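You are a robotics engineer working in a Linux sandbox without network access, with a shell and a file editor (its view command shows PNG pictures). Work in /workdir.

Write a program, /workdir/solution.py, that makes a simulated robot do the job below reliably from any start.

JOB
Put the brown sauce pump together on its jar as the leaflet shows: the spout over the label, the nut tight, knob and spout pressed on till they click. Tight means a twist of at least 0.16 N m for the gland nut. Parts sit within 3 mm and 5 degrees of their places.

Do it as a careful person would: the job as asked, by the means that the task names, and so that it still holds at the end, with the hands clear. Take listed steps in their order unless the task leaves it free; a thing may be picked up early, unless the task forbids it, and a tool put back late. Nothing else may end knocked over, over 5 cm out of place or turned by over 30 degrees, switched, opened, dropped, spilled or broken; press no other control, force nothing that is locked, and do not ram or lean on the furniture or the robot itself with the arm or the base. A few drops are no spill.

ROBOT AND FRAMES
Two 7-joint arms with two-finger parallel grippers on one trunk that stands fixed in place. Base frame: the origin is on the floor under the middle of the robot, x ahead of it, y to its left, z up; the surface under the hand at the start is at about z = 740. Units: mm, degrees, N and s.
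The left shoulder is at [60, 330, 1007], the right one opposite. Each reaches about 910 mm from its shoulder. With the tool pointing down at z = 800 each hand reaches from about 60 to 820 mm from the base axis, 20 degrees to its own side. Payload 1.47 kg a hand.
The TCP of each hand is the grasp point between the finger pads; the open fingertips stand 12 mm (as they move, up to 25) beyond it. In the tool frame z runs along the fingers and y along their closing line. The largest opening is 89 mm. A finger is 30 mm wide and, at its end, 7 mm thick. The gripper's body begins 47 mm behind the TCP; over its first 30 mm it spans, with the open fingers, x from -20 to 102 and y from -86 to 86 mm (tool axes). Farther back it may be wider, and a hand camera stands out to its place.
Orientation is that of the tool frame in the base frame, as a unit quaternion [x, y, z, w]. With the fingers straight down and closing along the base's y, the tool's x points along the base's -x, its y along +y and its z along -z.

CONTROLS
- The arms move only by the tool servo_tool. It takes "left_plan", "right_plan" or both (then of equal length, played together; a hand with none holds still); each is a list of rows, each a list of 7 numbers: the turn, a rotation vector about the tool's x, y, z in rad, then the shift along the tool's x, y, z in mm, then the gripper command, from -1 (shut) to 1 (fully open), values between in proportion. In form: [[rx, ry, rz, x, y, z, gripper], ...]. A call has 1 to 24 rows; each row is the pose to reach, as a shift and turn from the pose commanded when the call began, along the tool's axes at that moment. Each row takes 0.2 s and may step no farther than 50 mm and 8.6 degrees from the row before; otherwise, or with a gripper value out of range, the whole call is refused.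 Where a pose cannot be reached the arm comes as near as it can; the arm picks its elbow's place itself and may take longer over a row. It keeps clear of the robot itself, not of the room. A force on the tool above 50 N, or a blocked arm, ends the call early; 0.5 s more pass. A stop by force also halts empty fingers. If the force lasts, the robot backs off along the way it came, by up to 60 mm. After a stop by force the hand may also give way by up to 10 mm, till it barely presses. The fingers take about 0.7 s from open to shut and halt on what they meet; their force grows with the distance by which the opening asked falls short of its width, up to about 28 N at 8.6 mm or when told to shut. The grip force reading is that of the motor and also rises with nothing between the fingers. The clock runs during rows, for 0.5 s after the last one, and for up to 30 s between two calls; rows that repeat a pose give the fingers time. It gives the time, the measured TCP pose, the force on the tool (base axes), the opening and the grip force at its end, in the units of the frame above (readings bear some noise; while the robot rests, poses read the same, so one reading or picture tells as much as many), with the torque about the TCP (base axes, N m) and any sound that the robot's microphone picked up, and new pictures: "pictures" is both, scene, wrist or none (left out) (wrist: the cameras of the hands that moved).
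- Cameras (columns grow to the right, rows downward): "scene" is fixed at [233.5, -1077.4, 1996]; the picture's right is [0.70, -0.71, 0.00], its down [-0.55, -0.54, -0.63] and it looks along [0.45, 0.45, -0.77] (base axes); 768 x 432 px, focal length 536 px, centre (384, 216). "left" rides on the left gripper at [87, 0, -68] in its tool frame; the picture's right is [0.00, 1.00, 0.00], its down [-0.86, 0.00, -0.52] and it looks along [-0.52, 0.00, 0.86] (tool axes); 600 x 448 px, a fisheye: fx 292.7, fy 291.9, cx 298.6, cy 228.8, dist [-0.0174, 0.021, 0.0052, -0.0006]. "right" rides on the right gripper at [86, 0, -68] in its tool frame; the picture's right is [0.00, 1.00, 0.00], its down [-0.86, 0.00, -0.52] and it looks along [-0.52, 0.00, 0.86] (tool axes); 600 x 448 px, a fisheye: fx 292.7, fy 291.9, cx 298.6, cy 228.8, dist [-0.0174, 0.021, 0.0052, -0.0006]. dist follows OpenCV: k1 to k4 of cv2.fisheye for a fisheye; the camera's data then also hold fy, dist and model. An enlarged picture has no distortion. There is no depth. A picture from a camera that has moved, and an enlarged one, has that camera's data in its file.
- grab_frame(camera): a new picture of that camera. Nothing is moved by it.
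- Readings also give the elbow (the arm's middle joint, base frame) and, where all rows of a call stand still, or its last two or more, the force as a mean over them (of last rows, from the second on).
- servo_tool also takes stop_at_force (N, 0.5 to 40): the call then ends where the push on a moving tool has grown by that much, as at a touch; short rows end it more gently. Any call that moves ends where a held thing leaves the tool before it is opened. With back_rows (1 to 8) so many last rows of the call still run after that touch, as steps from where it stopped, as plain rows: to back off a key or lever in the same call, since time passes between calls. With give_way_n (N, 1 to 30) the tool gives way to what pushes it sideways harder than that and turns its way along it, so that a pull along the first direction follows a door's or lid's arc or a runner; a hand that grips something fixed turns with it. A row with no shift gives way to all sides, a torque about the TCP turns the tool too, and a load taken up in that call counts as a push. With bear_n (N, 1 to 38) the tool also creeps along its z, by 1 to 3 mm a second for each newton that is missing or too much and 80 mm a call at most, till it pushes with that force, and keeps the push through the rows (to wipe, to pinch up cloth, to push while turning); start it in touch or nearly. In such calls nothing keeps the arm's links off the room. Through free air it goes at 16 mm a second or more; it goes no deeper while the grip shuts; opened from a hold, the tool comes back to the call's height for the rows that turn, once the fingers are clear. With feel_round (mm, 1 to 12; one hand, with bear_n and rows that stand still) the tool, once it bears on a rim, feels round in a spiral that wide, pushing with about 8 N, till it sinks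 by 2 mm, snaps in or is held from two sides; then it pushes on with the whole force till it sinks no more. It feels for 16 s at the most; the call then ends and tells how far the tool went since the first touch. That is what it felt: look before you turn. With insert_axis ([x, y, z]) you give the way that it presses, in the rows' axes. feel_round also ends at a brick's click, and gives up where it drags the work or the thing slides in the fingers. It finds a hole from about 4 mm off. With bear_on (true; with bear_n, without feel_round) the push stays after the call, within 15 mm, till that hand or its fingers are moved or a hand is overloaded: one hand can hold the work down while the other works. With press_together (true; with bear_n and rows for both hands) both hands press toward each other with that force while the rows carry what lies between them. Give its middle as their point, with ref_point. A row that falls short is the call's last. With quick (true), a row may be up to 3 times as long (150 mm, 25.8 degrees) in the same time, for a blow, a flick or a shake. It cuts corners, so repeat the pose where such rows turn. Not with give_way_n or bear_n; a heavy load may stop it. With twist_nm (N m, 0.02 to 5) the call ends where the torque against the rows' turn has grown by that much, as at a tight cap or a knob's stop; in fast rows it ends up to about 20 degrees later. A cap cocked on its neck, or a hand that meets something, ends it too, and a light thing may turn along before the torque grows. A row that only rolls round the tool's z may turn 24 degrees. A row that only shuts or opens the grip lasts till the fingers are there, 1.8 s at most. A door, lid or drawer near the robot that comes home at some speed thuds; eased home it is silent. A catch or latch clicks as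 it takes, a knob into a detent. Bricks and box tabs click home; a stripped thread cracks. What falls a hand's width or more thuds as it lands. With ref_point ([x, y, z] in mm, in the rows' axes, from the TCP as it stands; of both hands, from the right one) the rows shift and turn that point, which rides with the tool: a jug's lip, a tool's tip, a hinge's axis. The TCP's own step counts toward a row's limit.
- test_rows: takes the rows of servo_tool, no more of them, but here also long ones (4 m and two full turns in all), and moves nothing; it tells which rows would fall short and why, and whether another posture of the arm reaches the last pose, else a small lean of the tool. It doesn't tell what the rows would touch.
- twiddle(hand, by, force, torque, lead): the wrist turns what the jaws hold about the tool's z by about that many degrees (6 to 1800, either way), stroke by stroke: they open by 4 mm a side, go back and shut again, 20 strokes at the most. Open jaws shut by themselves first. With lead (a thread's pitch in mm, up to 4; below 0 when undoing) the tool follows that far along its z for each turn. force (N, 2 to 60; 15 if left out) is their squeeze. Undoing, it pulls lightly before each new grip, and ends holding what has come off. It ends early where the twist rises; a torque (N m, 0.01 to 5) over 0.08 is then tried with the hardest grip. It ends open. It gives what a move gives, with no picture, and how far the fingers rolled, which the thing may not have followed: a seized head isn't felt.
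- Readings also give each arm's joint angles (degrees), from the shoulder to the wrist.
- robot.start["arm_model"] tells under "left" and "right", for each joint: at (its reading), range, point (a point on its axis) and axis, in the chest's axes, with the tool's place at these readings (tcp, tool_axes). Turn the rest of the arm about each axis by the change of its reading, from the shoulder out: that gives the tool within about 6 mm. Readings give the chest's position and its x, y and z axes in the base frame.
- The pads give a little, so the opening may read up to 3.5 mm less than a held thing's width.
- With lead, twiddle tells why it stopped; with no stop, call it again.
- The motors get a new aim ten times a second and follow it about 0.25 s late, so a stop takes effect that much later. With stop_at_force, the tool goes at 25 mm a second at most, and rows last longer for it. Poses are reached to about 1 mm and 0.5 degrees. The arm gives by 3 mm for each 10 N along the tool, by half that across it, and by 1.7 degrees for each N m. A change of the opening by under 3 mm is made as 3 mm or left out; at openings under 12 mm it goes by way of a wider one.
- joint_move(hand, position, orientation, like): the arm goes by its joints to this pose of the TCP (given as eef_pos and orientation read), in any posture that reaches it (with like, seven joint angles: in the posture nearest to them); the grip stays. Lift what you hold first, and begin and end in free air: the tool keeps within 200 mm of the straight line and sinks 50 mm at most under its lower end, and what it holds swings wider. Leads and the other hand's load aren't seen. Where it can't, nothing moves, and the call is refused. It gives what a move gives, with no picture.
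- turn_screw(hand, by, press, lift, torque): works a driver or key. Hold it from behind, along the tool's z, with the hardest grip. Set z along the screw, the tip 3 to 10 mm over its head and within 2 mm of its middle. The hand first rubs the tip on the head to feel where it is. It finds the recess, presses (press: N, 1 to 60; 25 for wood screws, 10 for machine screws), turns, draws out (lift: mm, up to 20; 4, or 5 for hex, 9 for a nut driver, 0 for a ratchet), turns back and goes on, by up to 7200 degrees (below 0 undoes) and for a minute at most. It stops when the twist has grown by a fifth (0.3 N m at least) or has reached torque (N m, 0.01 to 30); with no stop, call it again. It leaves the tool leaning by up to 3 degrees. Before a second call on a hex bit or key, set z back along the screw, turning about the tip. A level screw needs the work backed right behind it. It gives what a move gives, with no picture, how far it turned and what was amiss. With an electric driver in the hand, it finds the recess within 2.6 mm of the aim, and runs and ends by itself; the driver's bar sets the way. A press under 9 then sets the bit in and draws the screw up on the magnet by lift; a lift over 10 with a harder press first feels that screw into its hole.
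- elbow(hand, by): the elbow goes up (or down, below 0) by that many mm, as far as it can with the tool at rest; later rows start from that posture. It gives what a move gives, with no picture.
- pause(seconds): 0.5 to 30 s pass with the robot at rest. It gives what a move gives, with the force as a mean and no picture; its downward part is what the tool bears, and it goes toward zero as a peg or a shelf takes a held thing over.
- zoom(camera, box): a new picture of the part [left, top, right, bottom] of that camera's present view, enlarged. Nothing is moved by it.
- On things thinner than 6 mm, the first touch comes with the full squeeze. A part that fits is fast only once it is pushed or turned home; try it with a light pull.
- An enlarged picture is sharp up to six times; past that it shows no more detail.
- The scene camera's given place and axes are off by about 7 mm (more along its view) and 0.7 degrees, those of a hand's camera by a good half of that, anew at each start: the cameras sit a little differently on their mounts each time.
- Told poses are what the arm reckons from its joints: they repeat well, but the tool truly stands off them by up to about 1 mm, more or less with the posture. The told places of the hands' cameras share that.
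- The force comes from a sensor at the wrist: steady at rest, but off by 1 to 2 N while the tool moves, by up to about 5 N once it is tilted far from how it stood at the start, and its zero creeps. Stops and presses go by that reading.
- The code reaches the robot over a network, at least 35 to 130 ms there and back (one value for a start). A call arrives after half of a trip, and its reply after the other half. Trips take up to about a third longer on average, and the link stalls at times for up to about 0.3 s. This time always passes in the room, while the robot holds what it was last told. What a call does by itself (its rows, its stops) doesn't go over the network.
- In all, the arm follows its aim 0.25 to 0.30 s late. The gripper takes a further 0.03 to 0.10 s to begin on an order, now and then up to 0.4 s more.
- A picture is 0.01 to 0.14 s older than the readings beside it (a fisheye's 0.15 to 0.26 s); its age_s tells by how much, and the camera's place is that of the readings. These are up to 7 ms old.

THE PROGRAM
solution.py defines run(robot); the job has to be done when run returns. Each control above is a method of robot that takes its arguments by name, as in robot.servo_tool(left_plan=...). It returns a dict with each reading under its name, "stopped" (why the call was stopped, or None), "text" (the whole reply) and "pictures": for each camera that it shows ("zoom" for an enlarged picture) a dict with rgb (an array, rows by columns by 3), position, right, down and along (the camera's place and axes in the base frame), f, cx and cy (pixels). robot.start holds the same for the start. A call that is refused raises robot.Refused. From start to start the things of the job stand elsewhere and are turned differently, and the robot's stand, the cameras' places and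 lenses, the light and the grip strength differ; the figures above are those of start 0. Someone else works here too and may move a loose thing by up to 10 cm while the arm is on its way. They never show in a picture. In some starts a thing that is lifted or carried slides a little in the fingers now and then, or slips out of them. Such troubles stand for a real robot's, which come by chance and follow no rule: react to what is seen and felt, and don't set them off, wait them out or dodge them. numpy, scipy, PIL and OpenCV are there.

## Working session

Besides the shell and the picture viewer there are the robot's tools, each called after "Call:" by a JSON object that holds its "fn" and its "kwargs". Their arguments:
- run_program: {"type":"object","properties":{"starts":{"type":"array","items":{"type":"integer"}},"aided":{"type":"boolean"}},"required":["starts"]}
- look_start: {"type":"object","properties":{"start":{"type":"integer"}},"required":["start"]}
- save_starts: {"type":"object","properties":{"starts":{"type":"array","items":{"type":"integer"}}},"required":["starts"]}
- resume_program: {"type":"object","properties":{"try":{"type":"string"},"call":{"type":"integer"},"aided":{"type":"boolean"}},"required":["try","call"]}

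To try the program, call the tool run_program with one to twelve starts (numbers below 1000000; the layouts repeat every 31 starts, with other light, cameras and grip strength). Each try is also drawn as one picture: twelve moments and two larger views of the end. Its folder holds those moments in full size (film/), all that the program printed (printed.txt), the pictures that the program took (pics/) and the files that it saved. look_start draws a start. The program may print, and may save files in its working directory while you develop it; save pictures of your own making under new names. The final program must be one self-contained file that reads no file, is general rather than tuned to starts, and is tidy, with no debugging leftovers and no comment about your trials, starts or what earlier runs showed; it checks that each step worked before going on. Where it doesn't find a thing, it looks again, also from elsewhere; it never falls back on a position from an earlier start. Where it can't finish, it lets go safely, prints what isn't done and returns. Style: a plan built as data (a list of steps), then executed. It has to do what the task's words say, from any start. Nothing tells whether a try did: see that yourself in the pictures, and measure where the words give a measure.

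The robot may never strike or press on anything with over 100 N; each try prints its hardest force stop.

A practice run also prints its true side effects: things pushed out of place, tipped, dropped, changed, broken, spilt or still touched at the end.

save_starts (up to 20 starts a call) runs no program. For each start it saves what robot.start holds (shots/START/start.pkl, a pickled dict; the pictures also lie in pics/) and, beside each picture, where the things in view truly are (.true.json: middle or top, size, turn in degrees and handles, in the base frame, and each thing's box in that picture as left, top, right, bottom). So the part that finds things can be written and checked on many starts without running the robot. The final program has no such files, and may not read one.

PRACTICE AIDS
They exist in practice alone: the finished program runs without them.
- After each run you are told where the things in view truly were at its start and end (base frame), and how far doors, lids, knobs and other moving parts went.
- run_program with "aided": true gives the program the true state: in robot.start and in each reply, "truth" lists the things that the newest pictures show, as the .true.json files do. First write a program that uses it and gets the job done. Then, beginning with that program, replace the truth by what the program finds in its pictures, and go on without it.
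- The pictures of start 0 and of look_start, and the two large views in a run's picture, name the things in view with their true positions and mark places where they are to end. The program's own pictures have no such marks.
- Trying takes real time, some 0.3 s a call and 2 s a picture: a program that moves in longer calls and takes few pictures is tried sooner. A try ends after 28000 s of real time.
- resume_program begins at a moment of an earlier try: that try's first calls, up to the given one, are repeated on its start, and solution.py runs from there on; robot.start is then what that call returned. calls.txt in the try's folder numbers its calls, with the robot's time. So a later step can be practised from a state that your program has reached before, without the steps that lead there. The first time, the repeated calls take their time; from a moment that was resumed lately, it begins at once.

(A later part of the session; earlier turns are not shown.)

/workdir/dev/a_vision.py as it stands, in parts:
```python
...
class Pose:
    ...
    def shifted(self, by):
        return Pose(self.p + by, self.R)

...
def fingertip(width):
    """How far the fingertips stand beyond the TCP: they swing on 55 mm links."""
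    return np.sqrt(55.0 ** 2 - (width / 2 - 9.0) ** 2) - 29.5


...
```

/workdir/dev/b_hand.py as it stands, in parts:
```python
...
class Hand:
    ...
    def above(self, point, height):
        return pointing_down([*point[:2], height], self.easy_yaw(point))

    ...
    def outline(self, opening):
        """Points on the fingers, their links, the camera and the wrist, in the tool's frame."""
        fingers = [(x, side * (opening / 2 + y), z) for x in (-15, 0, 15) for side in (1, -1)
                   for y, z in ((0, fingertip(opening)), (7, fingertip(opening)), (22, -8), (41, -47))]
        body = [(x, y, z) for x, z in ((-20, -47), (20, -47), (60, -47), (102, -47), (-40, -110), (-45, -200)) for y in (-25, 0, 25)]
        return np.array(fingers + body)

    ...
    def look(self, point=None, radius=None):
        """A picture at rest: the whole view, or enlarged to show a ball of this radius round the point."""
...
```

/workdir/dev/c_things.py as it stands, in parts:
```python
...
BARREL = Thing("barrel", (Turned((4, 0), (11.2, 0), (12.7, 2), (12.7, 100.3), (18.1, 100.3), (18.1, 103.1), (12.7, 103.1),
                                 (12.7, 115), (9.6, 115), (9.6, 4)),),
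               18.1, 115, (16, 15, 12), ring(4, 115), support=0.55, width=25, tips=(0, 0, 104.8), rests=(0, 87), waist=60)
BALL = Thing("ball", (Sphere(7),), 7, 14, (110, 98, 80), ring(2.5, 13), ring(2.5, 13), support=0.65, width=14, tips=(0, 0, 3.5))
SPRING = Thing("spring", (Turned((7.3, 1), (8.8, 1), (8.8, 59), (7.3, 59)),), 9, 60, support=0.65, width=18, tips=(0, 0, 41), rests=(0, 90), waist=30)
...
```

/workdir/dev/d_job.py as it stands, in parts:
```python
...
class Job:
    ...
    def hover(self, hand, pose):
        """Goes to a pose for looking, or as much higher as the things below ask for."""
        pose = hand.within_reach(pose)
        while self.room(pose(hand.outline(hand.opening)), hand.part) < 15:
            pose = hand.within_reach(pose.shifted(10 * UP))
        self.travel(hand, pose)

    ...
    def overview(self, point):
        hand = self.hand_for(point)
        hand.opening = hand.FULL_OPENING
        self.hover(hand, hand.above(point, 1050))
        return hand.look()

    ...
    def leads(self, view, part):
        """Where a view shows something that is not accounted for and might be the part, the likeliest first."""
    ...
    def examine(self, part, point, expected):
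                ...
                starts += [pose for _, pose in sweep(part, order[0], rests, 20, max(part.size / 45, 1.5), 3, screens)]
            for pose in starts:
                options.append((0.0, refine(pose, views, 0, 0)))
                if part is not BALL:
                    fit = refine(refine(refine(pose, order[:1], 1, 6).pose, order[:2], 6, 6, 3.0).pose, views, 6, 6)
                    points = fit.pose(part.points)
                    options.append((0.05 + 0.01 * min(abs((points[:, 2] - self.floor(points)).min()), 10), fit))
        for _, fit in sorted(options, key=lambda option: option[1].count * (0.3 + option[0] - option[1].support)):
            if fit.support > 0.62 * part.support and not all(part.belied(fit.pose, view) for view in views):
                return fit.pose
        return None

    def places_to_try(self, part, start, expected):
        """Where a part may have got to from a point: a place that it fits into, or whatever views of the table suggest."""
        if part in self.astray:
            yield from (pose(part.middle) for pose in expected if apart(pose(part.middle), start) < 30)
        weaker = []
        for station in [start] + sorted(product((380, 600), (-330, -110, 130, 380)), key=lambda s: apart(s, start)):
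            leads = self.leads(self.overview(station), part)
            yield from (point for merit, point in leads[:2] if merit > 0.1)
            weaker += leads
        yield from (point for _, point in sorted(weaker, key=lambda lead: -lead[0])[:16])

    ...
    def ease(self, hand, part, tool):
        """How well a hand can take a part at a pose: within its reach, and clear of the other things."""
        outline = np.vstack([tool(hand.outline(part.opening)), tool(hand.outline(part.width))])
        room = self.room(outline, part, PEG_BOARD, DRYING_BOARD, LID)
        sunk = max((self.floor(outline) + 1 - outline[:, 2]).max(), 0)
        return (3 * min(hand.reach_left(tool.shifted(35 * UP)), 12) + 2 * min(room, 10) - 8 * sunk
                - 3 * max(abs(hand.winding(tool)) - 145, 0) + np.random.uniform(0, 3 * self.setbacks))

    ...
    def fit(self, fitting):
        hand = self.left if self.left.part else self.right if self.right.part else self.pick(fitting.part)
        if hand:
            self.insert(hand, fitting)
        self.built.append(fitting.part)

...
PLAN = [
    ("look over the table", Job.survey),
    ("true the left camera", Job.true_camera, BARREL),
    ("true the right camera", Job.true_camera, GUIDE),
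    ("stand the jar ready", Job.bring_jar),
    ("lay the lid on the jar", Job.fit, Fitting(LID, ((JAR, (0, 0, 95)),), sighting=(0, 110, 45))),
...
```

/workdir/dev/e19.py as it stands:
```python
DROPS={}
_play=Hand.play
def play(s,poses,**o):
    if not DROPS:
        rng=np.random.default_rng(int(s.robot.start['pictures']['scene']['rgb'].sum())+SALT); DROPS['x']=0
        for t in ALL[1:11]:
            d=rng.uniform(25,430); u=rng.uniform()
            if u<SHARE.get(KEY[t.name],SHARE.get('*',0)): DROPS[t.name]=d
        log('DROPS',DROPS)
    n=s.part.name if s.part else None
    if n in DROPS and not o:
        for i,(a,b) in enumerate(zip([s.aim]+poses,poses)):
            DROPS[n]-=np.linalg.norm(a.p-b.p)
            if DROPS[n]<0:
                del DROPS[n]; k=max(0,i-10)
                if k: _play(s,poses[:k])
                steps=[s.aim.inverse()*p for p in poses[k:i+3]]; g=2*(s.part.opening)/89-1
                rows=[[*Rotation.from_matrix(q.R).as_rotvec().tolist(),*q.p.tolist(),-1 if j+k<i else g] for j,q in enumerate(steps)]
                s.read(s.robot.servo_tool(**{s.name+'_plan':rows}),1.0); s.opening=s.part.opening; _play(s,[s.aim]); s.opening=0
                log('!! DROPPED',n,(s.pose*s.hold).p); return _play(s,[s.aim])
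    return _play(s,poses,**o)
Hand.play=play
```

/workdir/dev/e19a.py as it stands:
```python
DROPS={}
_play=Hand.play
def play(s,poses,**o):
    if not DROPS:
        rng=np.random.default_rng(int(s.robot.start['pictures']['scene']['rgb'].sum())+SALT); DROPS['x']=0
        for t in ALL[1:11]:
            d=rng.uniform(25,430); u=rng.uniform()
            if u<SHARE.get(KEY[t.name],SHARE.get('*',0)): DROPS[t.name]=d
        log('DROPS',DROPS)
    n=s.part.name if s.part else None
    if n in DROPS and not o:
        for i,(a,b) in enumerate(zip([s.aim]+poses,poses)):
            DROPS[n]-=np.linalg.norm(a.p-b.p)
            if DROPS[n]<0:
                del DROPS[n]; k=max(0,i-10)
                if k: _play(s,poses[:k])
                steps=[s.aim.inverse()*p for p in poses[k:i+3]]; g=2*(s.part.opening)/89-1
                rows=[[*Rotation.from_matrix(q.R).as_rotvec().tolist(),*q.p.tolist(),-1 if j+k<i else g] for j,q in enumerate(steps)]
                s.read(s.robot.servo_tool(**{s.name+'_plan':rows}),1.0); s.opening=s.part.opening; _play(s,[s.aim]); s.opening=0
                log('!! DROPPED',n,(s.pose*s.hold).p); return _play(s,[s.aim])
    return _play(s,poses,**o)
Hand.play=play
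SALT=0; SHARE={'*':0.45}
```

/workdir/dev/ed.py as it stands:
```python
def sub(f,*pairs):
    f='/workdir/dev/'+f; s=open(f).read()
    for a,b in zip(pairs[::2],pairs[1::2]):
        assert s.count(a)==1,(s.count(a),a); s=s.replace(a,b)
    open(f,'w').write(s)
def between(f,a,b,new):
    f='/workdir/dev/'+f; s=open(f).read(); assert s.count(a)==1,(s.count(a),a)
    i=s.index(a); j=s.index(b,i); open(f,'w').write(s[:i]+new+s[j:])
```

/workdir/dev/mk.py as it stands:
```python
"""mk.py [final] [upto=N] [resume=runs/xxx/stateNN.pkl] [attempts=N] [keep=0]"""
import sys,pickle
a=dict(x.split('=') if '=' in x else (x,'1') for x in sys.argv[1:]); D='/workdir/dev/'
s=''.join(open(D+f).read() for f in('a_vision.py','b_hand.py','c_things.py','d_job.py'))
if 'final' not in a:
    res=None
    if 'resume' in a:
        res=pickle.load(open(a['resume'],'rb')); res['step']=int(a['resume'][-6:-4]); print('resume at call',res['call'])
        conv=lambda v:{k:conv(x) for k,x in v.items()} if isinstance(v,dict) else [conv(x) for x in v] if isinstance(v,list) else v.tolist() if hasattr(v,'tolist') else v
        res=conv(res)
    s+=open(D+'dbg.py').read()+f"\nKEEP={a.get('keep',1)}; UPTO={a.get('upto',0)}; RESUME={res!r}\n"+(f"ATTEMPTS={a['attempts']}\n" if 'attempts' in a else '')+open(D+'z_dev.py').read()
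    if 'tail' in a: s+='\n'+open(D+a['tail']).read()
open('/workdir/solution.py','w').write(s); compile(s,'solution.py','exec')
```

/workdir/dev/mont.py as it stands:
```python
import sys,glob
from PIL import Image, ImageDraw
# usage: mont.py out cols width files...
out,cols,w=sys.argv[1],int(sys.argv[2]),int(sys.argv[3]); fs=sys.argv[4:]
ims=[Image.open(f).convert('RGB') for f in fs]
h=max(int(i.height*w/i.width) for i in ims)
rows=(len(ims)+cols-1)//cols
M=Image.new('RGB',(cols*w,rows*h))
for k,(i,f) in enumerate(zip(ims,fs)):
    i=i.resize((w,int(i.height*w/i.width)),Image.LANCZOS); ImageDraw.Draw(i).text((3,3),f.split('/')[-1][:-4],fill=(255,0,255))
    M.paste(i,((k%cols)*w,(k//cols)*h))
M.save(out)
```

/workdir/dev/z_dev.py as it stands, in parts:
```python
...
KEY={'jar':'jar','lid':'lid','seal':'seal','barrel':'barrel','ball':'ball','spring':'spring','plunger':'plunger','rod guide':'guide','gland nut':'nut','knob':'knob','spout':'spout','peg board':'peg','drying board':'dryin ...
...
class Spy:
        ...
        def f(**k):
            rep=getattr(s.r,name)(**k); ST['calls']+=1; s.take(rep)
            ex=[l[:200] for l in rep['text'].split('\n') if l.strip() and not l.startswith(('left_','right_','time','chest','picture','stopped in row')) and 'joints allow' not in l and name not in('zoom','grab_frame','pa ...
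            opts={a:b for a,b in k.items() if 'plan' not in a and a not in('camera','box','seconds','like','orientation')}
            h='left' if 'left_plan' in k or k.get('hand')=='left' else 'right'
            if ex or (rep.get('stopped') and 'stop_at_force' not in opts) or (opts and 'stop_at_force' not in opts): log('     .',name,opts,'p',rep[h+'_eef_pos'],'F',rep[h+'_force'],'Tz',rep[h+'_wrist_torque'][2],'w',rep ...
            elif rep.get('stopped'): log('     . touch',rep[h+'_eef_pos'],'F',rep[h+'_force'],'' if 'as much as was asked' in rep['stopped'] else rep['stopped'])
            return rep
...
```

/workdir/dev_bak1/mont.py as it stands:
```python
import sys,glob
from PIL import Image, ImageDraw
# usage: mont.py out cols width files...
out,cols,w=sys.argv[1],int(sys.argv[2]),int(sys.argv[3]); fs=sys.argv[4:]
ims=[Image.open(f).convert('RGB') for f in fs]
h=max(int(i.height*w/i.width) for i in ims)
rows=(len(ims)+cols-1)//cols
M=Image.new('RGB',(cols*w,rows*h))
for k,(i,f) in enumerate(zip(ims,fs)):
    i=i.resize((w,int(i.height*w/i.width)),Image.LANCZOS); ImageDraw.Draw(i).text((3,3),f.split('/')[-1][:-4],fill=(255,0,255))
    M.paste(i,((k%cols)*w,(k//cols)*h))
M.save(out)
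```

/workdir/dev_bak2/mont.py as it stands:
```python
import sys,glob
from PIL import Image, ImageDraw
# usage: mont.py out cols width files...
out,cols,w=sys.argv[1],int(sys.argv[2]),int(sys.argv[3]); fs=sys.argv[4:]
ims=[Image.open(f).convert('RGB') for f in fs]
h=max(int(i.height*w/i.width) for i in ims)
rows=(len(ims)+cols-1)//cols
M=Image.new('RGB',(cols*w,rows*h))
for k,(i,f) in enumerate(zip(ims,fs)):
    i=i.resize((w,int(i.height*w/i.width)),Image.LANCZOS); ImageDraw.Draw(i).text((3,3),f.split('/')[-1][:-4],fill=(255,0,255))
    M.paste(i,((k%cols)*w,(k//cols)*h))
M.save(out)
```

View /tmp/m.jpg

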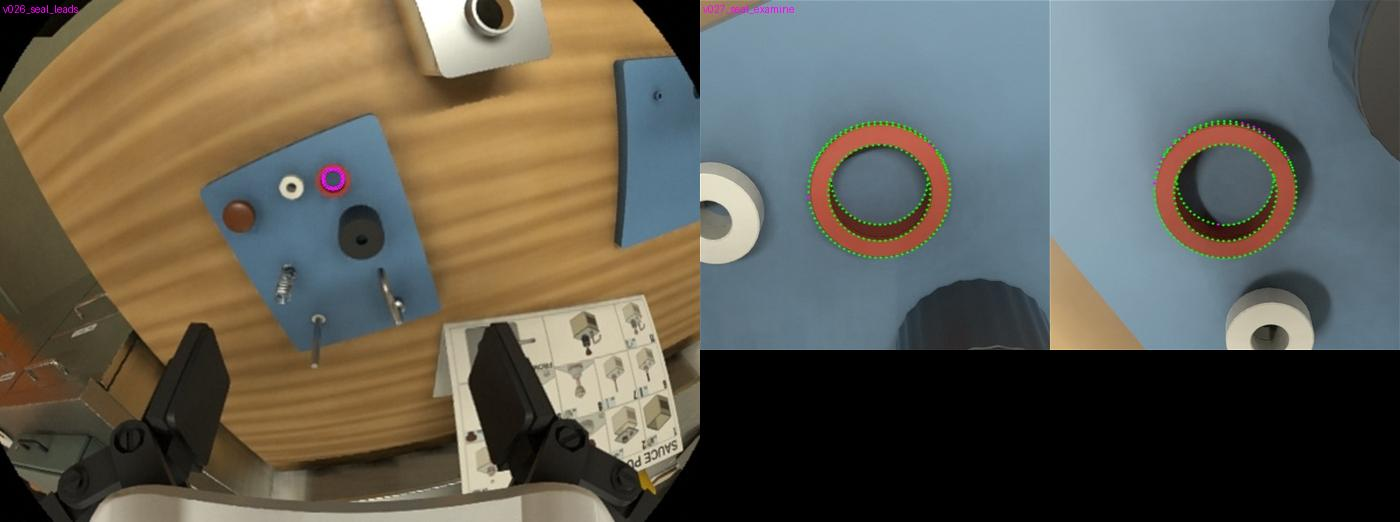

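```bash
cd /workdir/dev; python3 - <<'E'
from ed import *
sub('b_hand.py','''        fingers = [(x, side * (opening / 2 + y), z) for x in (-15, 0, 15) for side in (1, -1)
                   for y, z in ((0, fingertip(opening)), (7, fingertip(opening)), (22, -8), (41, -47))]''',
'''        tip = fingertip(opening)
        fingers = [(x, side * (opening / 2 + y), z) for x in (-15, 0, 15) for side in (1, -1)
                   for y, z in ((0, tip), (7, tip), (15, tip - 10), (22, -8), (41, -47))]''')
sub('d_job.py','''+ 2 * min(room, 10) - 8 * sunk''','''+ 2 * min(room, 10) + 8 * min(room - 1, 0) - 8 * sunk''',
'''            if fit.support > 0.62 * part.support and not all(''','''            if fit.count > 60 and fit.support > 0.62 * part.support and not all(''',
'''            leads = self.leads(self.overview(station), part)''','''            leads = self.leads(self.overview(station[:2] + np.random.uniform(-8, 8, 2) * self.setbacks), part)''')
open('e20.py','w').write('''
_jf=Job.fit
def _fit2(s,f):
    _jf(s,f)
    if f.part in (BARREL,BALL,SPRING):
        hand=s.left if f.part is not SPRING else s.right
        b=s.poses[BARREL]; tool=hand.above(b.p,b([0,0,155])[2]); tool=tool.shifted((b.p-tool(hand.mount.p))*[1,1,0])
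        s.hover(hand,tool); v=hand.look(b([0,0,60]),10)
        cv2.imwrite(f'bore_{KEY[f.part.name]}.jpg',v.rgb[:,:,::-1])
        pickle.dump(((v.lens,vars(v.tool),vars(v.mount),v.width),vars(b)),open(f'bore_{KEY[f.part.name]}.pkl','wb'))
for k,st in enumerate(PLAN):
    if st[1] is _jf: PLAN[k]=(st[0],_fit2,*st[2:])
''')
E
(cat e19.py e20.py; echo "SALT=1; SHARE={'*':0.3,'ball':0,'lid':0.1,'plunger':0.6,'spout':0.6,'guide':0.5,'nut':0.5}") > e19a.py; cd ..; python3 dev/mk.py attempts=4 keep=0 tail=e19a.py
```

```text
(no output)
```

Call:
{"fn": "run_program", "kwargs": {"starts": [1,3,6,7,8,9], "aided": true}}

```text
start 1: the program ran to its end; ended at 1293 s after 750 calls; force stops 0; side effects: none; picture: runs/034_start1/film.png
truly, at the start (base frame, mm): brown sauce jar middle [544.0, 160.0, 787.0], turned 84.0 degrees; sauce pump lid middle [609.0, 362.0, 774.0], turned -114.0 degrees; barrel seal middle [487.0, -17.0, 765.0], turned -81.0 degrees; pump barrel middle [442.0, 483.0, 797.0], turned 52.0 degrees; valve ball middle [473.0, 389.0, 774.0], turned -114.0 degrees; pump spring middle [605.0, -124.0, 790.0], turned -81.0 degrees; pump plunger middle [694.0, -110.0, 795.0], turned -81.0 degrees; rod guide middle [498.0, -86.0, 768.0], turned -81.0 degrees; gland nut middle [564.0, -24.0, 780.0], turned -81.0 degrees; plunger knob middle [514.0, -152.0, 774.0], turned -81.0 degrees; pump spout middle [651.0, -5.0, 784.0], turned -81.0 degrees; blue peg board middle [597.0, -70.0, 761.0], turned -81.0 degrees
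truly, at the end (base frame, mm): brown sauce jar middle [374.0, 106.0, 787.0], turned -90.0 degrees; sauce pump lid middle [374.0, 106.0, 841.0], turned -89.0 degrees; pump plunger middle [395.0, 106.0, 873.0], turned -50.0 degrees; rod guide middle [395.0, 106.0, 874.0], turned 51.0 degrees; gland nut middle [396.0, 107.0, 867.0], turned -134.0 degrees; plunger knob middle [395.0, 106.0, 925.0], turned -82.0 degrees; pump spout middle [302.0, 105.0, 878.0], turned -89.0 degrees; blue drying board middle [576.0, 399.0, 754.0], turned -114.0 degrees
stand the plunger on the spring: the plunger has slipped out of the fingers
slide the guide down the rod: the rod guide has slipped out of the fingers
press the spout in: the spout has slipped out of the fingers
The pump is put together.

start 3: the program ran to its end; ended at 354 s after 217 calls; force stops 1, the hardest at 50 N; side effects: none; picture: runs/034_start3/film.png
truly, at the start (base frame, mm): brown sauce jar middle [671.0, 82.0, 787.0], turned -102.0 degrees; sauce pump lid middle [705.0, 330.0, 774.0], turned -90.0 degrees; barrel seal middle [516.0, -92.0, 765.0], turned -93.0 degrees; pump barrel middle [467.0, 352.0, 797.0], turned -116.0 degrees; valve ball middle [570.0, 300.0, 774.0], turned -90.0 degrees; pump spring middle [610.0, -221.0, 790.0], turned -93.0 degrees; pump plunger middle [700.0, -225.0, 795.0], turned -93.0 degrees; rod guide middle [513.0, -162.0, 768.0], turned -93.0 degrees; gland nut middle [590.0, -115.0, 780.0], turned -93.0 degrees; plunger knob middle [515.0, -230.0, 774.0], turned -93.0 degrees; pump spout middle [679.0, -114.0, 784.0], turned -93.0 degrees; blue peg board middle [613.0, -166.0, 761.0], turned -93.0 degrees
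truly, at the end (base frame, mm): brown sauce jar middle [393.0, 36.0, 787.0], turned -91.0 degrees; sauce pump lid middle [393.0, 37.0, 841.0], turned -91.0 degrees; barrel seal middle [415.0, 37.0, 852.0], turned -96.0 degrees; pump barrel middle [429.0, 135.0, 756.0], turned 71.0 degrees; valve ball middle [570.0, 300.0, 774.0], turned -90.0 degrees; pump spring middle [610.0, -221.0, 790.0], turned -93.0 degrees; pump plunger middle [700.0, -225.0, 795.0], turned -93.0 degrees; rod guide middle [513.0, -162.0, 768.0], turned -93.0 degrees; gland nut middle [590.0, -115.0, 780.0], turned -93.0 degrees; plunger knob middle [515.0, -230.0, 774.0], turned -93.0 degrees; pump spout middle [679.0, -114.0, 784.0], turned -93.0 degrees; blue peg board middle [613.0, -166.0, 761.0], turned -93.0 degrees; blue drying board middle [660.0, 350.0, 754.0], turned -90.0 degrees
hang the barrel in the seal: the barrel has slipped out of the fingers
hang the barrel in the seal: the left arm was stopped: stopped in row 11 (left hand): the force on the tool passed its limit at 50 N (the readings are from after the stop); the commanded pose is now the measured one
hang the barrel in the seal: the left arm does not reach that far
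hang the barrel in the seal: the left arm does not reach that far
Not done: hang the barrel in the seal; drop the ball in the barrel; put the spring in the barrel; stand the plunger on the spring; slide the guide down the rod; set the nut on the neck; tighten the nut; press the knob on; press the spout in; take the hands away

start 6: the program ran to its end; ended at 886 s after 506 calls; force stops 0; side effects: none; picture: runs/034_start6/film.png
truly, at the start (base frame, mm): brown sauce jar middle [554.0, 128.0, 787.0], turned 5.0 degrees; sauce pump lid middle [622.0, 316.0, 774.0], turned -97.0 degrees; barrel seal middle [486.0, -43.0, 765.0], turned -90.0 degrees; pump barrel middle [382.0, 401.0, 797.0], turned 178.0 degrees; valve ball middle [484.0, 302.0, 774.0], turned -97.0 degrees; pump spring middle [586.0, -168.0, 790.0], turned -90.0 degrees; pump plunger middle [676.0, -169.0, 795.0], turned -90.0 degrees; rod guide middle [486.0, -113.0, 768.0], turned -90.0 degrees; gland nut middle [561.0, -63.0, 780.0], turned -90.0 degrees; plunger knob middle [491.0, -181.0, 774.0], turned -90.0 degrees; pump spout middle [650.0, -59.0, 784.0], turned -90.0 degrees; blue peg board middle [586.0, -113.0, 761.0], turned -90.0 degrees; blue drying board middle [579.0, 341.0, 754.0], turned -97.0 degrees
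truly, at the end (base frame, mm): brown sauce jar middle [384.0, 85.0, 787.0], turned -89.0 degrees; sauce pump lid middle [383.0, 86.0, 841.0], turned -90.0 degrees; barrel seal middle [405.0, 87.0, 852.0], turned -94.0 degrees; pump barrel middle [395.0, 210.0, 797.0], turned 149.0 degrees; valve ball middle [484.0, 302.0, 774.0], turned -97.0 degrees; pump spring middle [586.0, -168.0, 790.0], turned -90.0 degrees; pump plunger middle [676.0, -169.0, 795.0], turned -90.0 degrees; rod guide middle [486.0, -113.0, 768.0], turned -90.0 degrees; gland nut middle [561.0, -63.0, 780.0], turned -90.0 degrees; plunger knob middle [491.0, -181.0, 774.0], turned -90.0 degrees; pump spout middle [650.0, -59.0, 784.0], turned -90.0 degrees; blue drying board middle [579.0, 341.0, 754.0], turned -97.0 degrees; blue peg board middle [586.0, -113.0, 761.0], turned -90.0 degrees
truly, parts that move: till rolls drawer slides from 0 (shut) to 420 (open) mm: 0 at the start, 0 to 0 on the way, 0 at the end
lay the lid on the jar: the lid has slipped out of the fingers
hang the barrel in the seal: the barrel has slipped out of the fingers
hang the barrel in the seal: the barrel is not to be seen
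hang the barrel in the seal: the fingers met something above the barrel
hang the barrel in the seal: the fingers met something above the barrel
Not done: hang the barrel in the seal; drop the ball in the barrel; put the spring in the barrel; stand the plunger on the spring; slide the guide down the rod; set the nut on the neck; tighten the nut; press the knob on; press the spout in; take the hands away

start 7: the program ran to its end; ended at 1010 s after 651 calls; force stops 0; side effects: none; picture: runs/034_start7/film.png
truly, at the start (base frame, mm): brown sauce jar middle [678.0, 175.0, 787.0], turned 158.0 degrees; sauce pump lid middle [705.0, 380.0, 774.0], turned -90.0 degrees; barrel seal middle [528.0, -26.0, 765.0], turned -91.0 degrees; pump barrel middle [534.0, 564.0, 797.0], turned 41.0 degrees; valve ball middle [570.0, 350.0, 774.0], turned -90.0 degrees; pump spring middle [626.0, -153.0, 790.0], turned -91.0 degrees; pump plunger middle [716.0, -155.0, 795.0], turned -91.0 degrees; rod guide middle [527.0, -96.0, 768.0], turned -91.0 degrees; gland nut middle [603.0, -48.0, 780.0], turned -91.0 degrees; plunger knob middle [531.0, -164.0, 774.0], turned -91.0 degrees; pump spout middle [691.0, -44.0, 784.0], turned -91.0 degrees; blue drying board middle [660.0, 400.0, 754.0], turned -90.0 degrees; blue peg board middle [627.0, -98.0, 761.0], turned -91.0 degrees
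truly, at the end (base frame, mm): brown sauce jar middle [374.0, 46.0, 787.0], turned -90.0 degrees; sauce pump lid middle [375.0, 47.0, 841.0], turned -91.0 degrees; pump plunger middle [397.0, 48.0, 873.0], turned -90.0 degrees; rod guide middle [397.0, 48.0, 874.0], turned -91.0 degrees; gland nut middle [397.0, 47.0, 867.0], turned -92.0 degrees; plunger knob middle [397.0, 48.0, 925.0], turned -91.0 degrees; pump spout middle [303.0, 48.0, 878.0], turned -91.0 degrees; blue drying board middle [660.0, 400.0, 754.0], turned -90.0 degrees
hang the barrel in the seal: the barrel has slipped out of the fingers
set the nut on the neck: the gland nut has slipped out of the fingers
The pump is put together.

start 8: the program ran to its end; ended at 1173 s after 700 calls; force stops 0; side effects: none; picture: runs/034_start8/film.png
truly, at the start (base frame, mm): brown sauce jar middle [590.0, 61.0, 787.0], turned -50.0 degrees; sauce pump lid middle [655.0, 330.0, 774.0], turned -90.0 degrees; barrel seal middle [458.0, -134.0, 765.0], turned -78.0 degrees; pump barrel middle [397.0, 284.0, 797.0], turned -147.0 degrees; valve ball middle [520.0, 300.0, 774.0], turned -90.0 degrees; pump spring middle [581.0, -236.0, 790.0], turned -78.0 degrees; pump plunger middle [669.0, -218.0, 795.0], turned -78.0 degrees; rod guide middle [472.0, -202.0, 768.0], turned -78.0 degrees; gland nut middle [535.0, -138.0, 780.0], turned -78.0 degrees; plunger knob middle [490.0, -268.0, 774.0], turned -78.0 degrees; pump spout middle [621.0, -116.0, 784.0], turned -78.0 degrees; blue peg board middle [570.0, -182.0, 761.0], turned -78.0 degrees; blue drying board middle [610.0, 350.0, 754.0], turned -90.0 degrees
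truly, at the end (base frame, mm): brown sauce jar middle [394.0, 36.0, 787.0], turned -89.0 degrees; sauce pump lid middle [395.0, 38.0, 841.0], turned -89.0 degrees; barrel seal middle [417.0, 38.0, 852.0], turned -75.0 degrees; pump barrel middle [417.0, 39.0, 815.0], turned -145.0 degrees; gland nut middle [418.0, 30.0, 901.0], turned 34.0 degrees; plunger knob middle [490.0, -268.0, 774.0], turned -78.0 degrees; pump spout middle [621.0, -115.0, 784.0], turned -78.0 degrees; blue drying board middle [610.0, 350.0, 754.0], turned -90.0 degrees; blue peg board middle [570.0, -182.0, 761.0], turned -78.0 degrees
set the nut on the neck: the gland nut has slipped out of the fingers
set the nut on the neck: the fingers met something above the gland nut
set the nut on the neck: the fingers missed the gland nut
set the nut on the neck: the fingers missed the gland nut
Not done: set the nut on the neck; tighten the nut; press the knob on; press the spout in; take the hands away

start 9: the program ran to its end; ended at 1494 s after 856 calls; force stops 0; side effects: none; picture: runs/034_start9/film.png
truly, at the start (base frame, mm): brown sauce jar middle [714.0, 0.0, 787.0], turned -177.0 degrees; sauce pump lid middle [755.0, 230.0, 774.0], turned -90.0 degrees; barrel seal middle [567.0, -189.0, 765.0], turned -91.0 degrees; pump barrel middle [551.0, 347.0, 797.0], turned -118.0 degrees; valve ball middle [620.0, 200.0, 774.0], turned -90.0 degrees; pump spring middle [665.0, -316.0, 790.0], turned -91.0 degrees; pump plunger middle [755.0, -317.0, 795.0], turned -91.0 degrees; rod guide middle [566.0, -259.0, 768.0], turned -91.0 degrees; gland nut middle [642.0, -210.0, 780.0], turned -91.0 degrees; plunger knob middle [570.0, -327.0, 774.0], turned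 -91.0 degrees; pump spout middle [731.0, -207.0, 784.0], turned -91.0 degrees; blue drying board middle [710.0, 250.0, 754.0], turned -90.0 degrees
truly, at the end (base frame, mm): brown sauce jar middle [396.0, 34.0, 787.0], turned -90.0 degrees; sauce pump lid middle [396.0, 35.0, 841.0], turned -89.0 degrees; pump plunger middle [419.0, 35.0, 873.0], turned 139.0 degrees; gland nut middle [418.0, 35.0, 867.0], turned -104.0 degrees; pump spout middle [483.0, -126.0, 748.0], turned 168.0 degrees; blue peg board middle [666.0, -261.0, 761.0], turned -91.0 degrees
put the seal in the neck: the seal has slipped out of the fingers
put the spring in the barrel: the spring has slipped out of the fingers
stand the plunger on the spring: the plunger has slipped out of the fingers
set the nut on the neck: the gland nut has slipped out of the fingers
press the spout in: the spout has slipped out of the fingers
press the spout in: the fingers missed the spout
press the spout in: the fingers missed the spout
press the spout in: the fingers missed the spout
Not done: press the spout in; take the hands away
```

```bash
cd /workdir; python3 dev/sm.py 034; python3 dev/mont.py /tmp/m.jpg 6 250 runs/034_start{1,7,8,9}/bore_{barrel,ball,spring}.jpg
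```

```text
##### 034_start1
[338 #225] drop the ball in the barrel | held v26 0.61 tilt 10
[434 #303] !! DROPPED plunger [608.5 -53.6 901.9]
[487 #335]    examine v38 plunger at [627. -68. 810.] -> OK [626.9 -67.6 809.5] tilt 0 sup 0.89 n 838 TRUE [627.0, -68.0, 809.0] tilt 0 3s
[546 #371] !! DROPPED rod guide [483.9 -60.2 948.1]
[592 #400]    examine v47 rod guide at [498. -86. 768.] -> OK [481. -98.5 771. ] tilt 88 sup 0.80 n 592 TRUE [481.0, -98.0, 772.0] tilt 90 3s
[592 #400]    side_grip left yaw 45 hold [-0. -0. 19.2] lean -14 -> 74
[682 #444]    examine v51 rod guide at [340. 212. 762.] -> OK [338.6 193.6 752. ] tilt 89 sup 0.90 n 546 TRUE [339.0, 193.0, 752.0] tilt 90 3s
[682 #444]    side_grip left yaw 267 hold [-0. 0. 15.4] lean 0 -> 0
[764 #483]    examine v55 rod guide at [342. 308. 752.] -> OK [340.3 306.6 751.9] tilt 89 sup 0.75 n 657 TRUE [341.0, 306.0, 752.0] tilt 90 3s
[764 #483]    side_grip left yaw 270 hold [ 0. 0. 19.9] lean -21 -> 68
[850 #523]    examine v59 rod guide at [339. 211. 753.] -> OK [339.9 212.3 747.8] tilt 0 sup 0.98 n 472 TRUE [340.0, 212.0, 748.0] tilt 0 3s
[1134 #668] !! DROPPED spout [596.5 18.2 963.3]
[1194 #700]    examine v83 spout at [378. 18. 748.] -> OK [380.4 18.5 746.3] tilt 96 sup 0.66 n 976 TRUE [381.0, 19.0, 748.0] tilt 96 15s
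[1194 #700]    side_grip right yaw -201 hold [11. -0. 20.5] lean -28 -> 68
[1241 #715] press the spout in | held v84 0.35 tilt 6
[1293 #750] END
   touches spring:3 guide:3
##### 034_start3
[247 #155] !! DROPPED barrel [415.5 47.6 903. ]
[284 #181]    examine v21 barrel at [415. 36. 816.] -> OK [414.1 37.7 816. ] tilt 0 sup 0.38 n 952 TRUE [429.0, 135.0, 756.0] tilt 87 5s
[293 #182] hang the barrel in the seal | .  {} p [509.7, 78.4, 917.9] F [-1.3, -1.2, -0.4]  w 88.3 | stopped in row 11 (left hand): the force on the tool passed its limit at 50 N (the readings are from after the ['stops so far: 1, the hardes
[293 #182] !! SETBACK the left arm was stopped: stopped in row 11 (left hand): the force on the tool passed its limit at 50 N (the readings are from after the stop); the commanded p
[300 #186] hang the barrel in the seal | .  {} p [379.4, 341.3, 1049.6] F [-0.4, -0.3, -0.2]  w 88.3 | ['stops so far: 1, the hardest at 50 N']
[304 #187] hang the barrel in the seal | .  {} p [433.4, 31.7, 953.0] F [0.0, -0.1, 0.1]  w 40.3 | ['stops so far: 1, the hardest at 50 N']
[308 #190] hang the barrel in the seal | .  {} p [487.4, 111.9, 937.7] F [-15.7, 33.6, 13.6]  w 88.3 | ['left hand out of reach, approached as far as the arm can: row 10 (row 10: the arm would meet the other arm; short by 36.0 mm and 1.0 deg
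[308 #190] !! SETBACK the left arm does not reach that far
[315 #194] hang the barrel in the seal | .  {} p [374.7, 324.5, 1064.0] F [-0.5, -0.1, -0.5]  w 88.3 | ['stops so far: 1, the hardest at 50 N']
[316 #195] hang the barrel in the seal | .  {} p [418.4, 50.7, 962.2] F [-0.2, -0.2, 0.3]  w 40.3 | ['stops so far: 1, the hardest at 50 N']
[321 #198] hang the barrel in the seal | .  {} p [380.6, -341.3, 1050.3] F [-0.4, -0.1, 0.4]  w 40.3 | ['stops so far: 1, the hardest at 50 N']
[324 #199] hang the barrel in the seal | .  {} p [661.1, 349.6, 1049.2] F [0.0, 0.1, -0.2]  w 88.3 | ['stops so far: 1, the hardest at 50 N']
[329 #202] hang the barrel in the seal | .  {} p [379.9, 339.8, 1049.6] F [0.1, -0.3, -0.5]  w 88.3 | ['stops so far: 1, the hardest at 50 N']
[332 #203] hang the barrel in the seal | .  {} p [613.6, -166.5, 1048.2] F [-0.5, -0.5, -0.3]  w 88.8 | ['stops so far: 1, the hardest at 50 N']
[336 #206] hang the barrel in the seal | .  {} p [411.7, 29.2, 936.1] F [-0.5, -0.1, 0.6]  w 88.8 | ['stops so far: 1, the hardest at 50 N']
[339 #209] hang the barrel in the seal | .  {} p [432.1, 30.3, 954.1] F [-0.2, -0.2, 0.2]  w 41.3 | ['stops so far: 1, the hardest at 50 N']
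[344 #212] hang the barrel in the seal | .  {} p [488.9, 111.1, 937.8] F [-12.9, 32.9, 12.8]  w 88.3 | ['left hand out of reach, approached as far as the arm can: row 10 (row 10: the arm would meet the other arm; short by 34.0 mm and 1.0 deg
[344 #212] !! SETBACK the left arm does not reach that far
[350 #216] hang the barrel in the seal | .  {} p [375.2, 323.8, 1063.6] F [-0.2, -0.2, -0.3]  w 88.3 | ['stops so far: 1, the hardest at 50 N']
[354 #217] hang the barrel in the seal | .  {} p [398.4, -324.7, 1055.5] F [-0.2, 0.1, 0.2]  w 41.3 | ['stops so far: 1, the hardest at 50 N']
[354 #217] END
   touches lid:1
##### 034_start6
[172 #112] !! DROPPED lid [604.8 306.9 881.8]
[208 #139]    examine v16 lid at [620. 320. 774.] -> OK [624.4 315.6 774. ] tilt 0 sup 0.61 n 1944 TRUE [624.0, 315.0, 774.0] tilt 0 5s
[234 #151] lay the lid on the jar | held v17 0.68 tilt 2
[310 #205] !! DROPPED barrel [396.9 185.9 897.2]
[356 #235]    examine v29 barrel at [476. 242. 756.] -> none [486.8 254.8 761.7] tilt 93 sup 0.29 n 1295 TRUE [395.0, 210.0, 797.0] tilt 0 9s
[387 #250]    examine v31 barrel at [391. 203. 818.] -> none [404.2 182.5 755.8] tilt 87 sup 0.16 n 792 TRUE [395.0, 210.0, 797.0] tilt 0 5s
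[425 #268]    examine v34 barrel at [332. 212. 756.] -> none [342.8 193. 755.8] tilt 87 sup 0.09 n 1147 TRUE [395.0, 210.0, 797.0] tilt 0 3s
[475 #291]    examine v38 barrel at [436. 60. 756.] -> none [425. 77.2 761.6] tilt 100 sup 0.34 n 524 TRUE [395.0, 210.0, 797.0] tilt 0 8s
[496 #303]    examine v39 barrel at [483. 102. 756.] -> none [479.5 88.3 743.4] tilt 90 sup 0.31 n 1105 TRUE [395.0, 210.0, 797.0] tilt 0 8s
[529 #319]    examine v41 barrel at [ 471. -496. 756.] -> none [ 490.2 -504.8 743. ] tilt 86 sup 0.23 n 1270 TRUE [395.0, 210.0, 797.0] tilt 0 5s
[556 #334]    examine v43 barrel at [ 464. -185. 756.] -> none [ 459.4 -161.1 758.7] tilt 89 sup 0.27 n 1227 TRUE [395.0, 210.0, 797.0] tilt 0 8s
[581 #347]    examine v44 barrel at [440. 115. 756.] -> none [439. 111. 836.3] tilt 90 sup 0.27 n 869 TRUE [395.0, 210.0, 797.0] tilt 0 7s
[605 #360]    examine v45 barrel at [ 695. -556. 756.] -> none [ 697.7 -563. 751.8] tilt 87 sup 0.15 n 1304 TRUE [395.0, 210.0, 797.0] tilt 0 4s
[627 #373]    examine v46 barrel at [760. -70. 776.] -> none [766.1 -72.5 748.8] tilt 90 sup 0.27 n 1230 TRUE [395.0, 210.0, 797.0] tilt 0 9s
[652 #386]    examine v47 barrel at [537. 400. 776.] -> none [552.2 419.2 736.6] tilt 65 sup 0.25 n 1335 TRUE [395.0, 210.0, 797.0] tilt 0 4s
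[652 #386] !! SETBACK the barrel is not to be seen
[703 #417]    examine v52 barrel at [472. 239. 756.] -> none [486.6 254.6 762.6] tilt 93 sup 0.30 n 1299 TRUE [395.0, 210.0, 797.0] tilt 0 8s
[733 #432]    examine v54 barrel at [395. 208. 798.] -> none [390.5 197.7 753.1] tilt 89 sup 0.16 n 1339 TRUE [395.0, 210.0, 797.0] tilt 0 4s
[769 #450]    examine v57 barrel at [334. 208. 756.] -> none [339.9 187.3 767. ] tilt 89 sup 0.15 n 1074 TRUE [395.0, 210.0, 797.0] tilt 0 4s
[811 #470]    examine v60 barrel at [405. 141. 854.] -> OK [395.3 136.6 755.8] tilt 87 sup 0.58 n 138 TRUE [395.0, 210.0, 797.0] tilt 0 8s
[811 #470]    side_grip left yaw 180 hold [11. -0. 23.4] lean -14 -> 73
[824 #472] !! SETBACK the fingers met something above the barrel
[861 #499]    examine v64 barrel at [395. 137. 756.] -> OK [400. 142. 755.8] tilt 87 sup 0.64 n 118 TRUE [395.0, 210.0, 797.0] tilt 0 8s
[861 #499]    side_grip left yaw 180 hold [11. -0. 23.4] lean -14 -> 73
[875 #501] !! SETBACK the fingers met something above the barrel
[886 #506] END
   touches 
##### 034_start7
[273 #181] !! DROPPED barrel [534.7 564.6 798.4]
[318 #210]    examine v24 barrel at [535. 564. 798.] -> OK [534.6 564.4 797.5] tilt 0 sup 0.77 n 1354 TRUE [534.0, 564.0, 797.0] tilt 0 5s
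[409 #259] drop the ball in the barrel | held v30 0.68 tilt 5
[623 #416] !! DROPPED gland nut [602.8 -47.3 887.7]
[665 #443]    examine v52 gland nut at [602. -47. 780.] -> OK [602.6 -48.8 780. ] tilt 0 sup 0.84 n 1192 TRUE [603.0, -49.0, 780.0] tilt 0 5s
[1009 #651] END
   touches guide:2 knob:8
##### 034_start8
[289 #191] drop the ball in the barrel | held v23 0.63 tilt 5
[496 #333] !! DROPPED gland nut [ 415.5 37.5 1003.2]
[534 #360]    examine v45 gland nut at [416. 38. 874.] -> none [418. 32.4 871.6] tilt 9 sup 0.36 n 895 TRUE [416.0, 27.0, 901.0] tilt 39 5s
[559 #375]    examine v47 gland nut at [434. 16. 864.] -> none [444.4 15.9 848.8] tilt 90 sup 0.26 n 823 TRUE [416.0, 27.0, 901.0] tilt 39 4s
[590 #392]    examine v49 gland nut at [485. -34. 765.] -> none [469.9 -30.1 764.8] tilt 90 sup 0.17 n 777 TRUE [416.0, 27.0, 901.0] tilt 39 4s
[623 #410]    examine v51 gland nut at [499. 69. 765.] -> none [490.7 47.1 768.4] tilt 87 sup 0.31 n 897 TRUE [416.0, 27.0, 901.0] tilt 39 5s
[658 #428]    examine v53 gland nut at [490. 41. 765.] -> none [488.7 41.3 773.3] tilt 89 sup 0.36 n 733 TRUE [416.0, 27.0, 901.0] tilt 39 4s
[710 #458]    examine v59 gland nut at [527. 39. 765.] -> none [525.1 30.5 759.3] tilt 86 sup 0.20 n 1210 TRUE [416.0, 27.0, 901.0] tilt 39 4s
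[732 #471]    examine v60 gland nut at [357. 73. 864.] -> none [340.8 56.5 856.9] tilt 88 sup 0.28 n 1145 TRUE [416.0, 27.0, 901.0] tilt 39 6s
[758 #484]    examine v61 gland nut at [518. -3. 765.] -> none [492.1 14.3 755.2] tilt 98 sup 0.23 n 1073 TRUE [416.0, 27.0, 901.0] tilt 39 4s
[778 #496]    examine v62 gland nut at [442. 43. 864.] -> none [417.6 35. 874.7] tilt 4 sup 0.33 n 956 TRUE [416.0, 27.0, 901.0] tilt 39 4s
[799 #508]    examine v63 gland nut at [455. -21. 765.] -> OK [434.8 -6.1 765.4] tilt 98 sup 0.89 n 211 TRUE [420.0, 30.0, 901.0] tilt 39 8s
[799 #508]    side_grip right yaw -269 hold [ 0. 0. 21.2] lean 0 -> 0
[816 #511] !! SETBACK the fingers met something above the gland nut
[860 #539]    examine v67 gland nut at [434. -6. 765.] -> none [429.9 -7.8 764.8] tilt 90 sup 0.71 n 48 TRUE [422.0, 30.0, 901.0] tilt 38 6s
[885 #554]    examine v69 gland nut at [437. 20. 864.] -> none [444.9 31.7 848.4] tilt 91 sup 0.24 n 831 TRUE [422.0, 30.0, 901.0] tilt 38 4s
[914 #570]    examine v71 gland nut at [502. 80. 765.] -> none [492.7 61.1 764.8] tilt 90 sup 0.28 n 1081 TRUE [422.0, 30.0, 901.0] tilt 38 5s
[939 #583]    examine v72 gland nut at [536. 60. 765.] -> none [525.4 48.2 756.7] tilt 86 sup 0.32 n 1210 TRUE [422.0, 30.0, 901.0] tilt 38 5s
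[973 #600]    examine v74 gland nut at [545. -33. 765.] -> none [529.7 -43.5 767.6] tilt 68 sup 0.32 n 862 TRUE [422.0, 30.0, 901.0] tilt 38 5s
[1000 #614]    examine v75 gland nut at [491. -24. 765.] -> none [480.8 -24.3 764.8] tilt 90 sup 0.19 n 1011 TRUE [422.0, 30.0, 901.0] tilt 38 5s
[1063 #648]    examine v82 gland nut at [481. 21. 765.] -> OK [487. 28.7 773. ] tilt 89 sup 0.42 n 682 TRUE [422.0, 30.0, 901.0] tilt 38 8s
[1063 #648]    side_grip left yaw 181 hold [-7. -0. 13.2] lean -7 -> -7
[1090 #656] !! SETBACK the fingers missed the gland nut
[1128 #682]    examine v86 gland nut at [488. 29. 773.] -> OK [487.5 35.9 769.6] tilt 87 sup 0.42 n 695 TRUE [422.0, 30.0, 901.0] tilt 38 9s
[1128 #682]    side_grip left yaw 181 hold [-0. -0. 13.2] lean -7 -> -7
[1162 #695] !! SETBACK the fingers missed the gland nut
[1173 #700] END
   touches spring:1
##### 034_start9
[167 #102] lay the lid on the jar | held v10 0.36 tilt 8
[213 #133] !! DROPPED seal [417.8 34.6 881.2]
[253 #160]    examine v19 seal at [418. 34. 853.] -> OK [418.3 35.7 853.3] tilt 0 sup 0.74 n 778 TRUE [418.0, 35.0, 852.0] tilt 0 3s
[353 #229] drop the ball in the barrel | held v26 0.65 tilt 2
[399 #262] !! DROPPED spring [ 607.6 -233.8 899.8]
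[447 #293]    examine v34 spring at [ 632. -296. 769.] -> OK [ 633. -298.4 768.8] tilt 90 sup 0.42 n 639 TRUE [631.0, -297.0, 769.0] tilt 90 3s
[447 #293]    side_grip right yaw -82 hold [ 0. -0. 23.4] lean -21 -> 69
[528 #330]    examine v38 spring at [ 379. -107. 769.] -> OK [ 380.7 -107.8 769.5] tilt 0 sup 0.82 n 632 TRUE [380.0, -108.0, 770.0] tilt 180 3s
[548 #339] put the spring in the barrel | held v39 0.82 tilt 180
[603 #384] !! DROPPED plunger [ 739.7 -317.1 831.4]
[644 #411]    examine v46 plunger at [ 756. -318. 795.] -> none [ 767.9 -294.9 818.6] tilt 3 sup 0.32 n 831 TRUE [810.0, -297.0, 764.0] tilt 97 4s
[671 #426]    examine v48 plunger at [ 812. -299. 768.] -> OK [ 810. -298.1 764.7] tilt 96 sup 0.69 n 729 TRUE [810.0, -297.0, 764.0] tilt 97 6s
[671 #426]    side_grip right yaw -182 hold [-7. 0. 15.4] lean 14 -> 14
[746 #461]    examine v52 plunger at [ 380. -198. 753.] -> OK [ 380.3 -199.5 744.2] tilt 96 sup 0.58 n 772 TRUE [380.0, -198.0, 747.0] tilt 93 4s
[746 #461]    side_grip right yaw -90 hold [11. -0. 23.4] lean -21 -> 75
[823 #503]    examine v56 plunger at [ 380. -104. 789.] -> OK [ 380.7 -105. 789.5] tilt 0 sup 0.81 n 838 TRUE [380.0, -105.0, 789.0] tilt 0 4s
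[971 #608] !! DROPPED gland nut [ 577.5 -137.8 962.9]
[1020 #639]    examine v72 gland nut at [ 590. -154. 780.] -> OK [ 591.1 -154. 780. ] tilt 0 sup 0.86 n 1192 TRUE [591.0, -154.0, 780.0] tilt 0 9s
[1269 #742] !! DROPPED spout [536.7 -87.9 962.1]
[1329 #772]    examine v90 spout at [ 487. -126. 748.] -> OK [ 485.3 -126.6 748.4] tilt 96 sup 0.78 n 980 TRUE [484.0, -127.0, 748.0] tilt 96 8s
[1329 #772]    side_grip right yaw -13 hold [11. 0. 20.4] lean -21 -> 75
[1355 #784] !! SETBACK the fingers missed the spout
[1397 #810]    examine v94 spout at [ 485. -127. 748.] -> OK [ 484.1 -126.2 748.4] tilt 96 sup 0.75 n 978 TRUE [483.0, -127.0, 748.0] tilt 96 8s
[1397 #810]    side_grip right yaw -13 hold [11. -0. 20.4] lean -21 -> 75
[1419 #816] !! SETBACK the fingers missed the spout
[1460 #842]    examine v98 spout at [ 485. -126. 748.] -> OK [ 484.3 -126.1 748.4] tilt 96 sup 0.73 n 978 TRUE [483.0, -127.0, 748.0] tilt 96 8s
[1460 #842]    side_grip right yaw -13 hold [11. -0. 20.4] lean -21 -> 75
[1486 #852] !! SETBACK the fingers missed the spout
[1494 #856] END
   touches barrel:3 spring:3 plunger:2 guide:2
```

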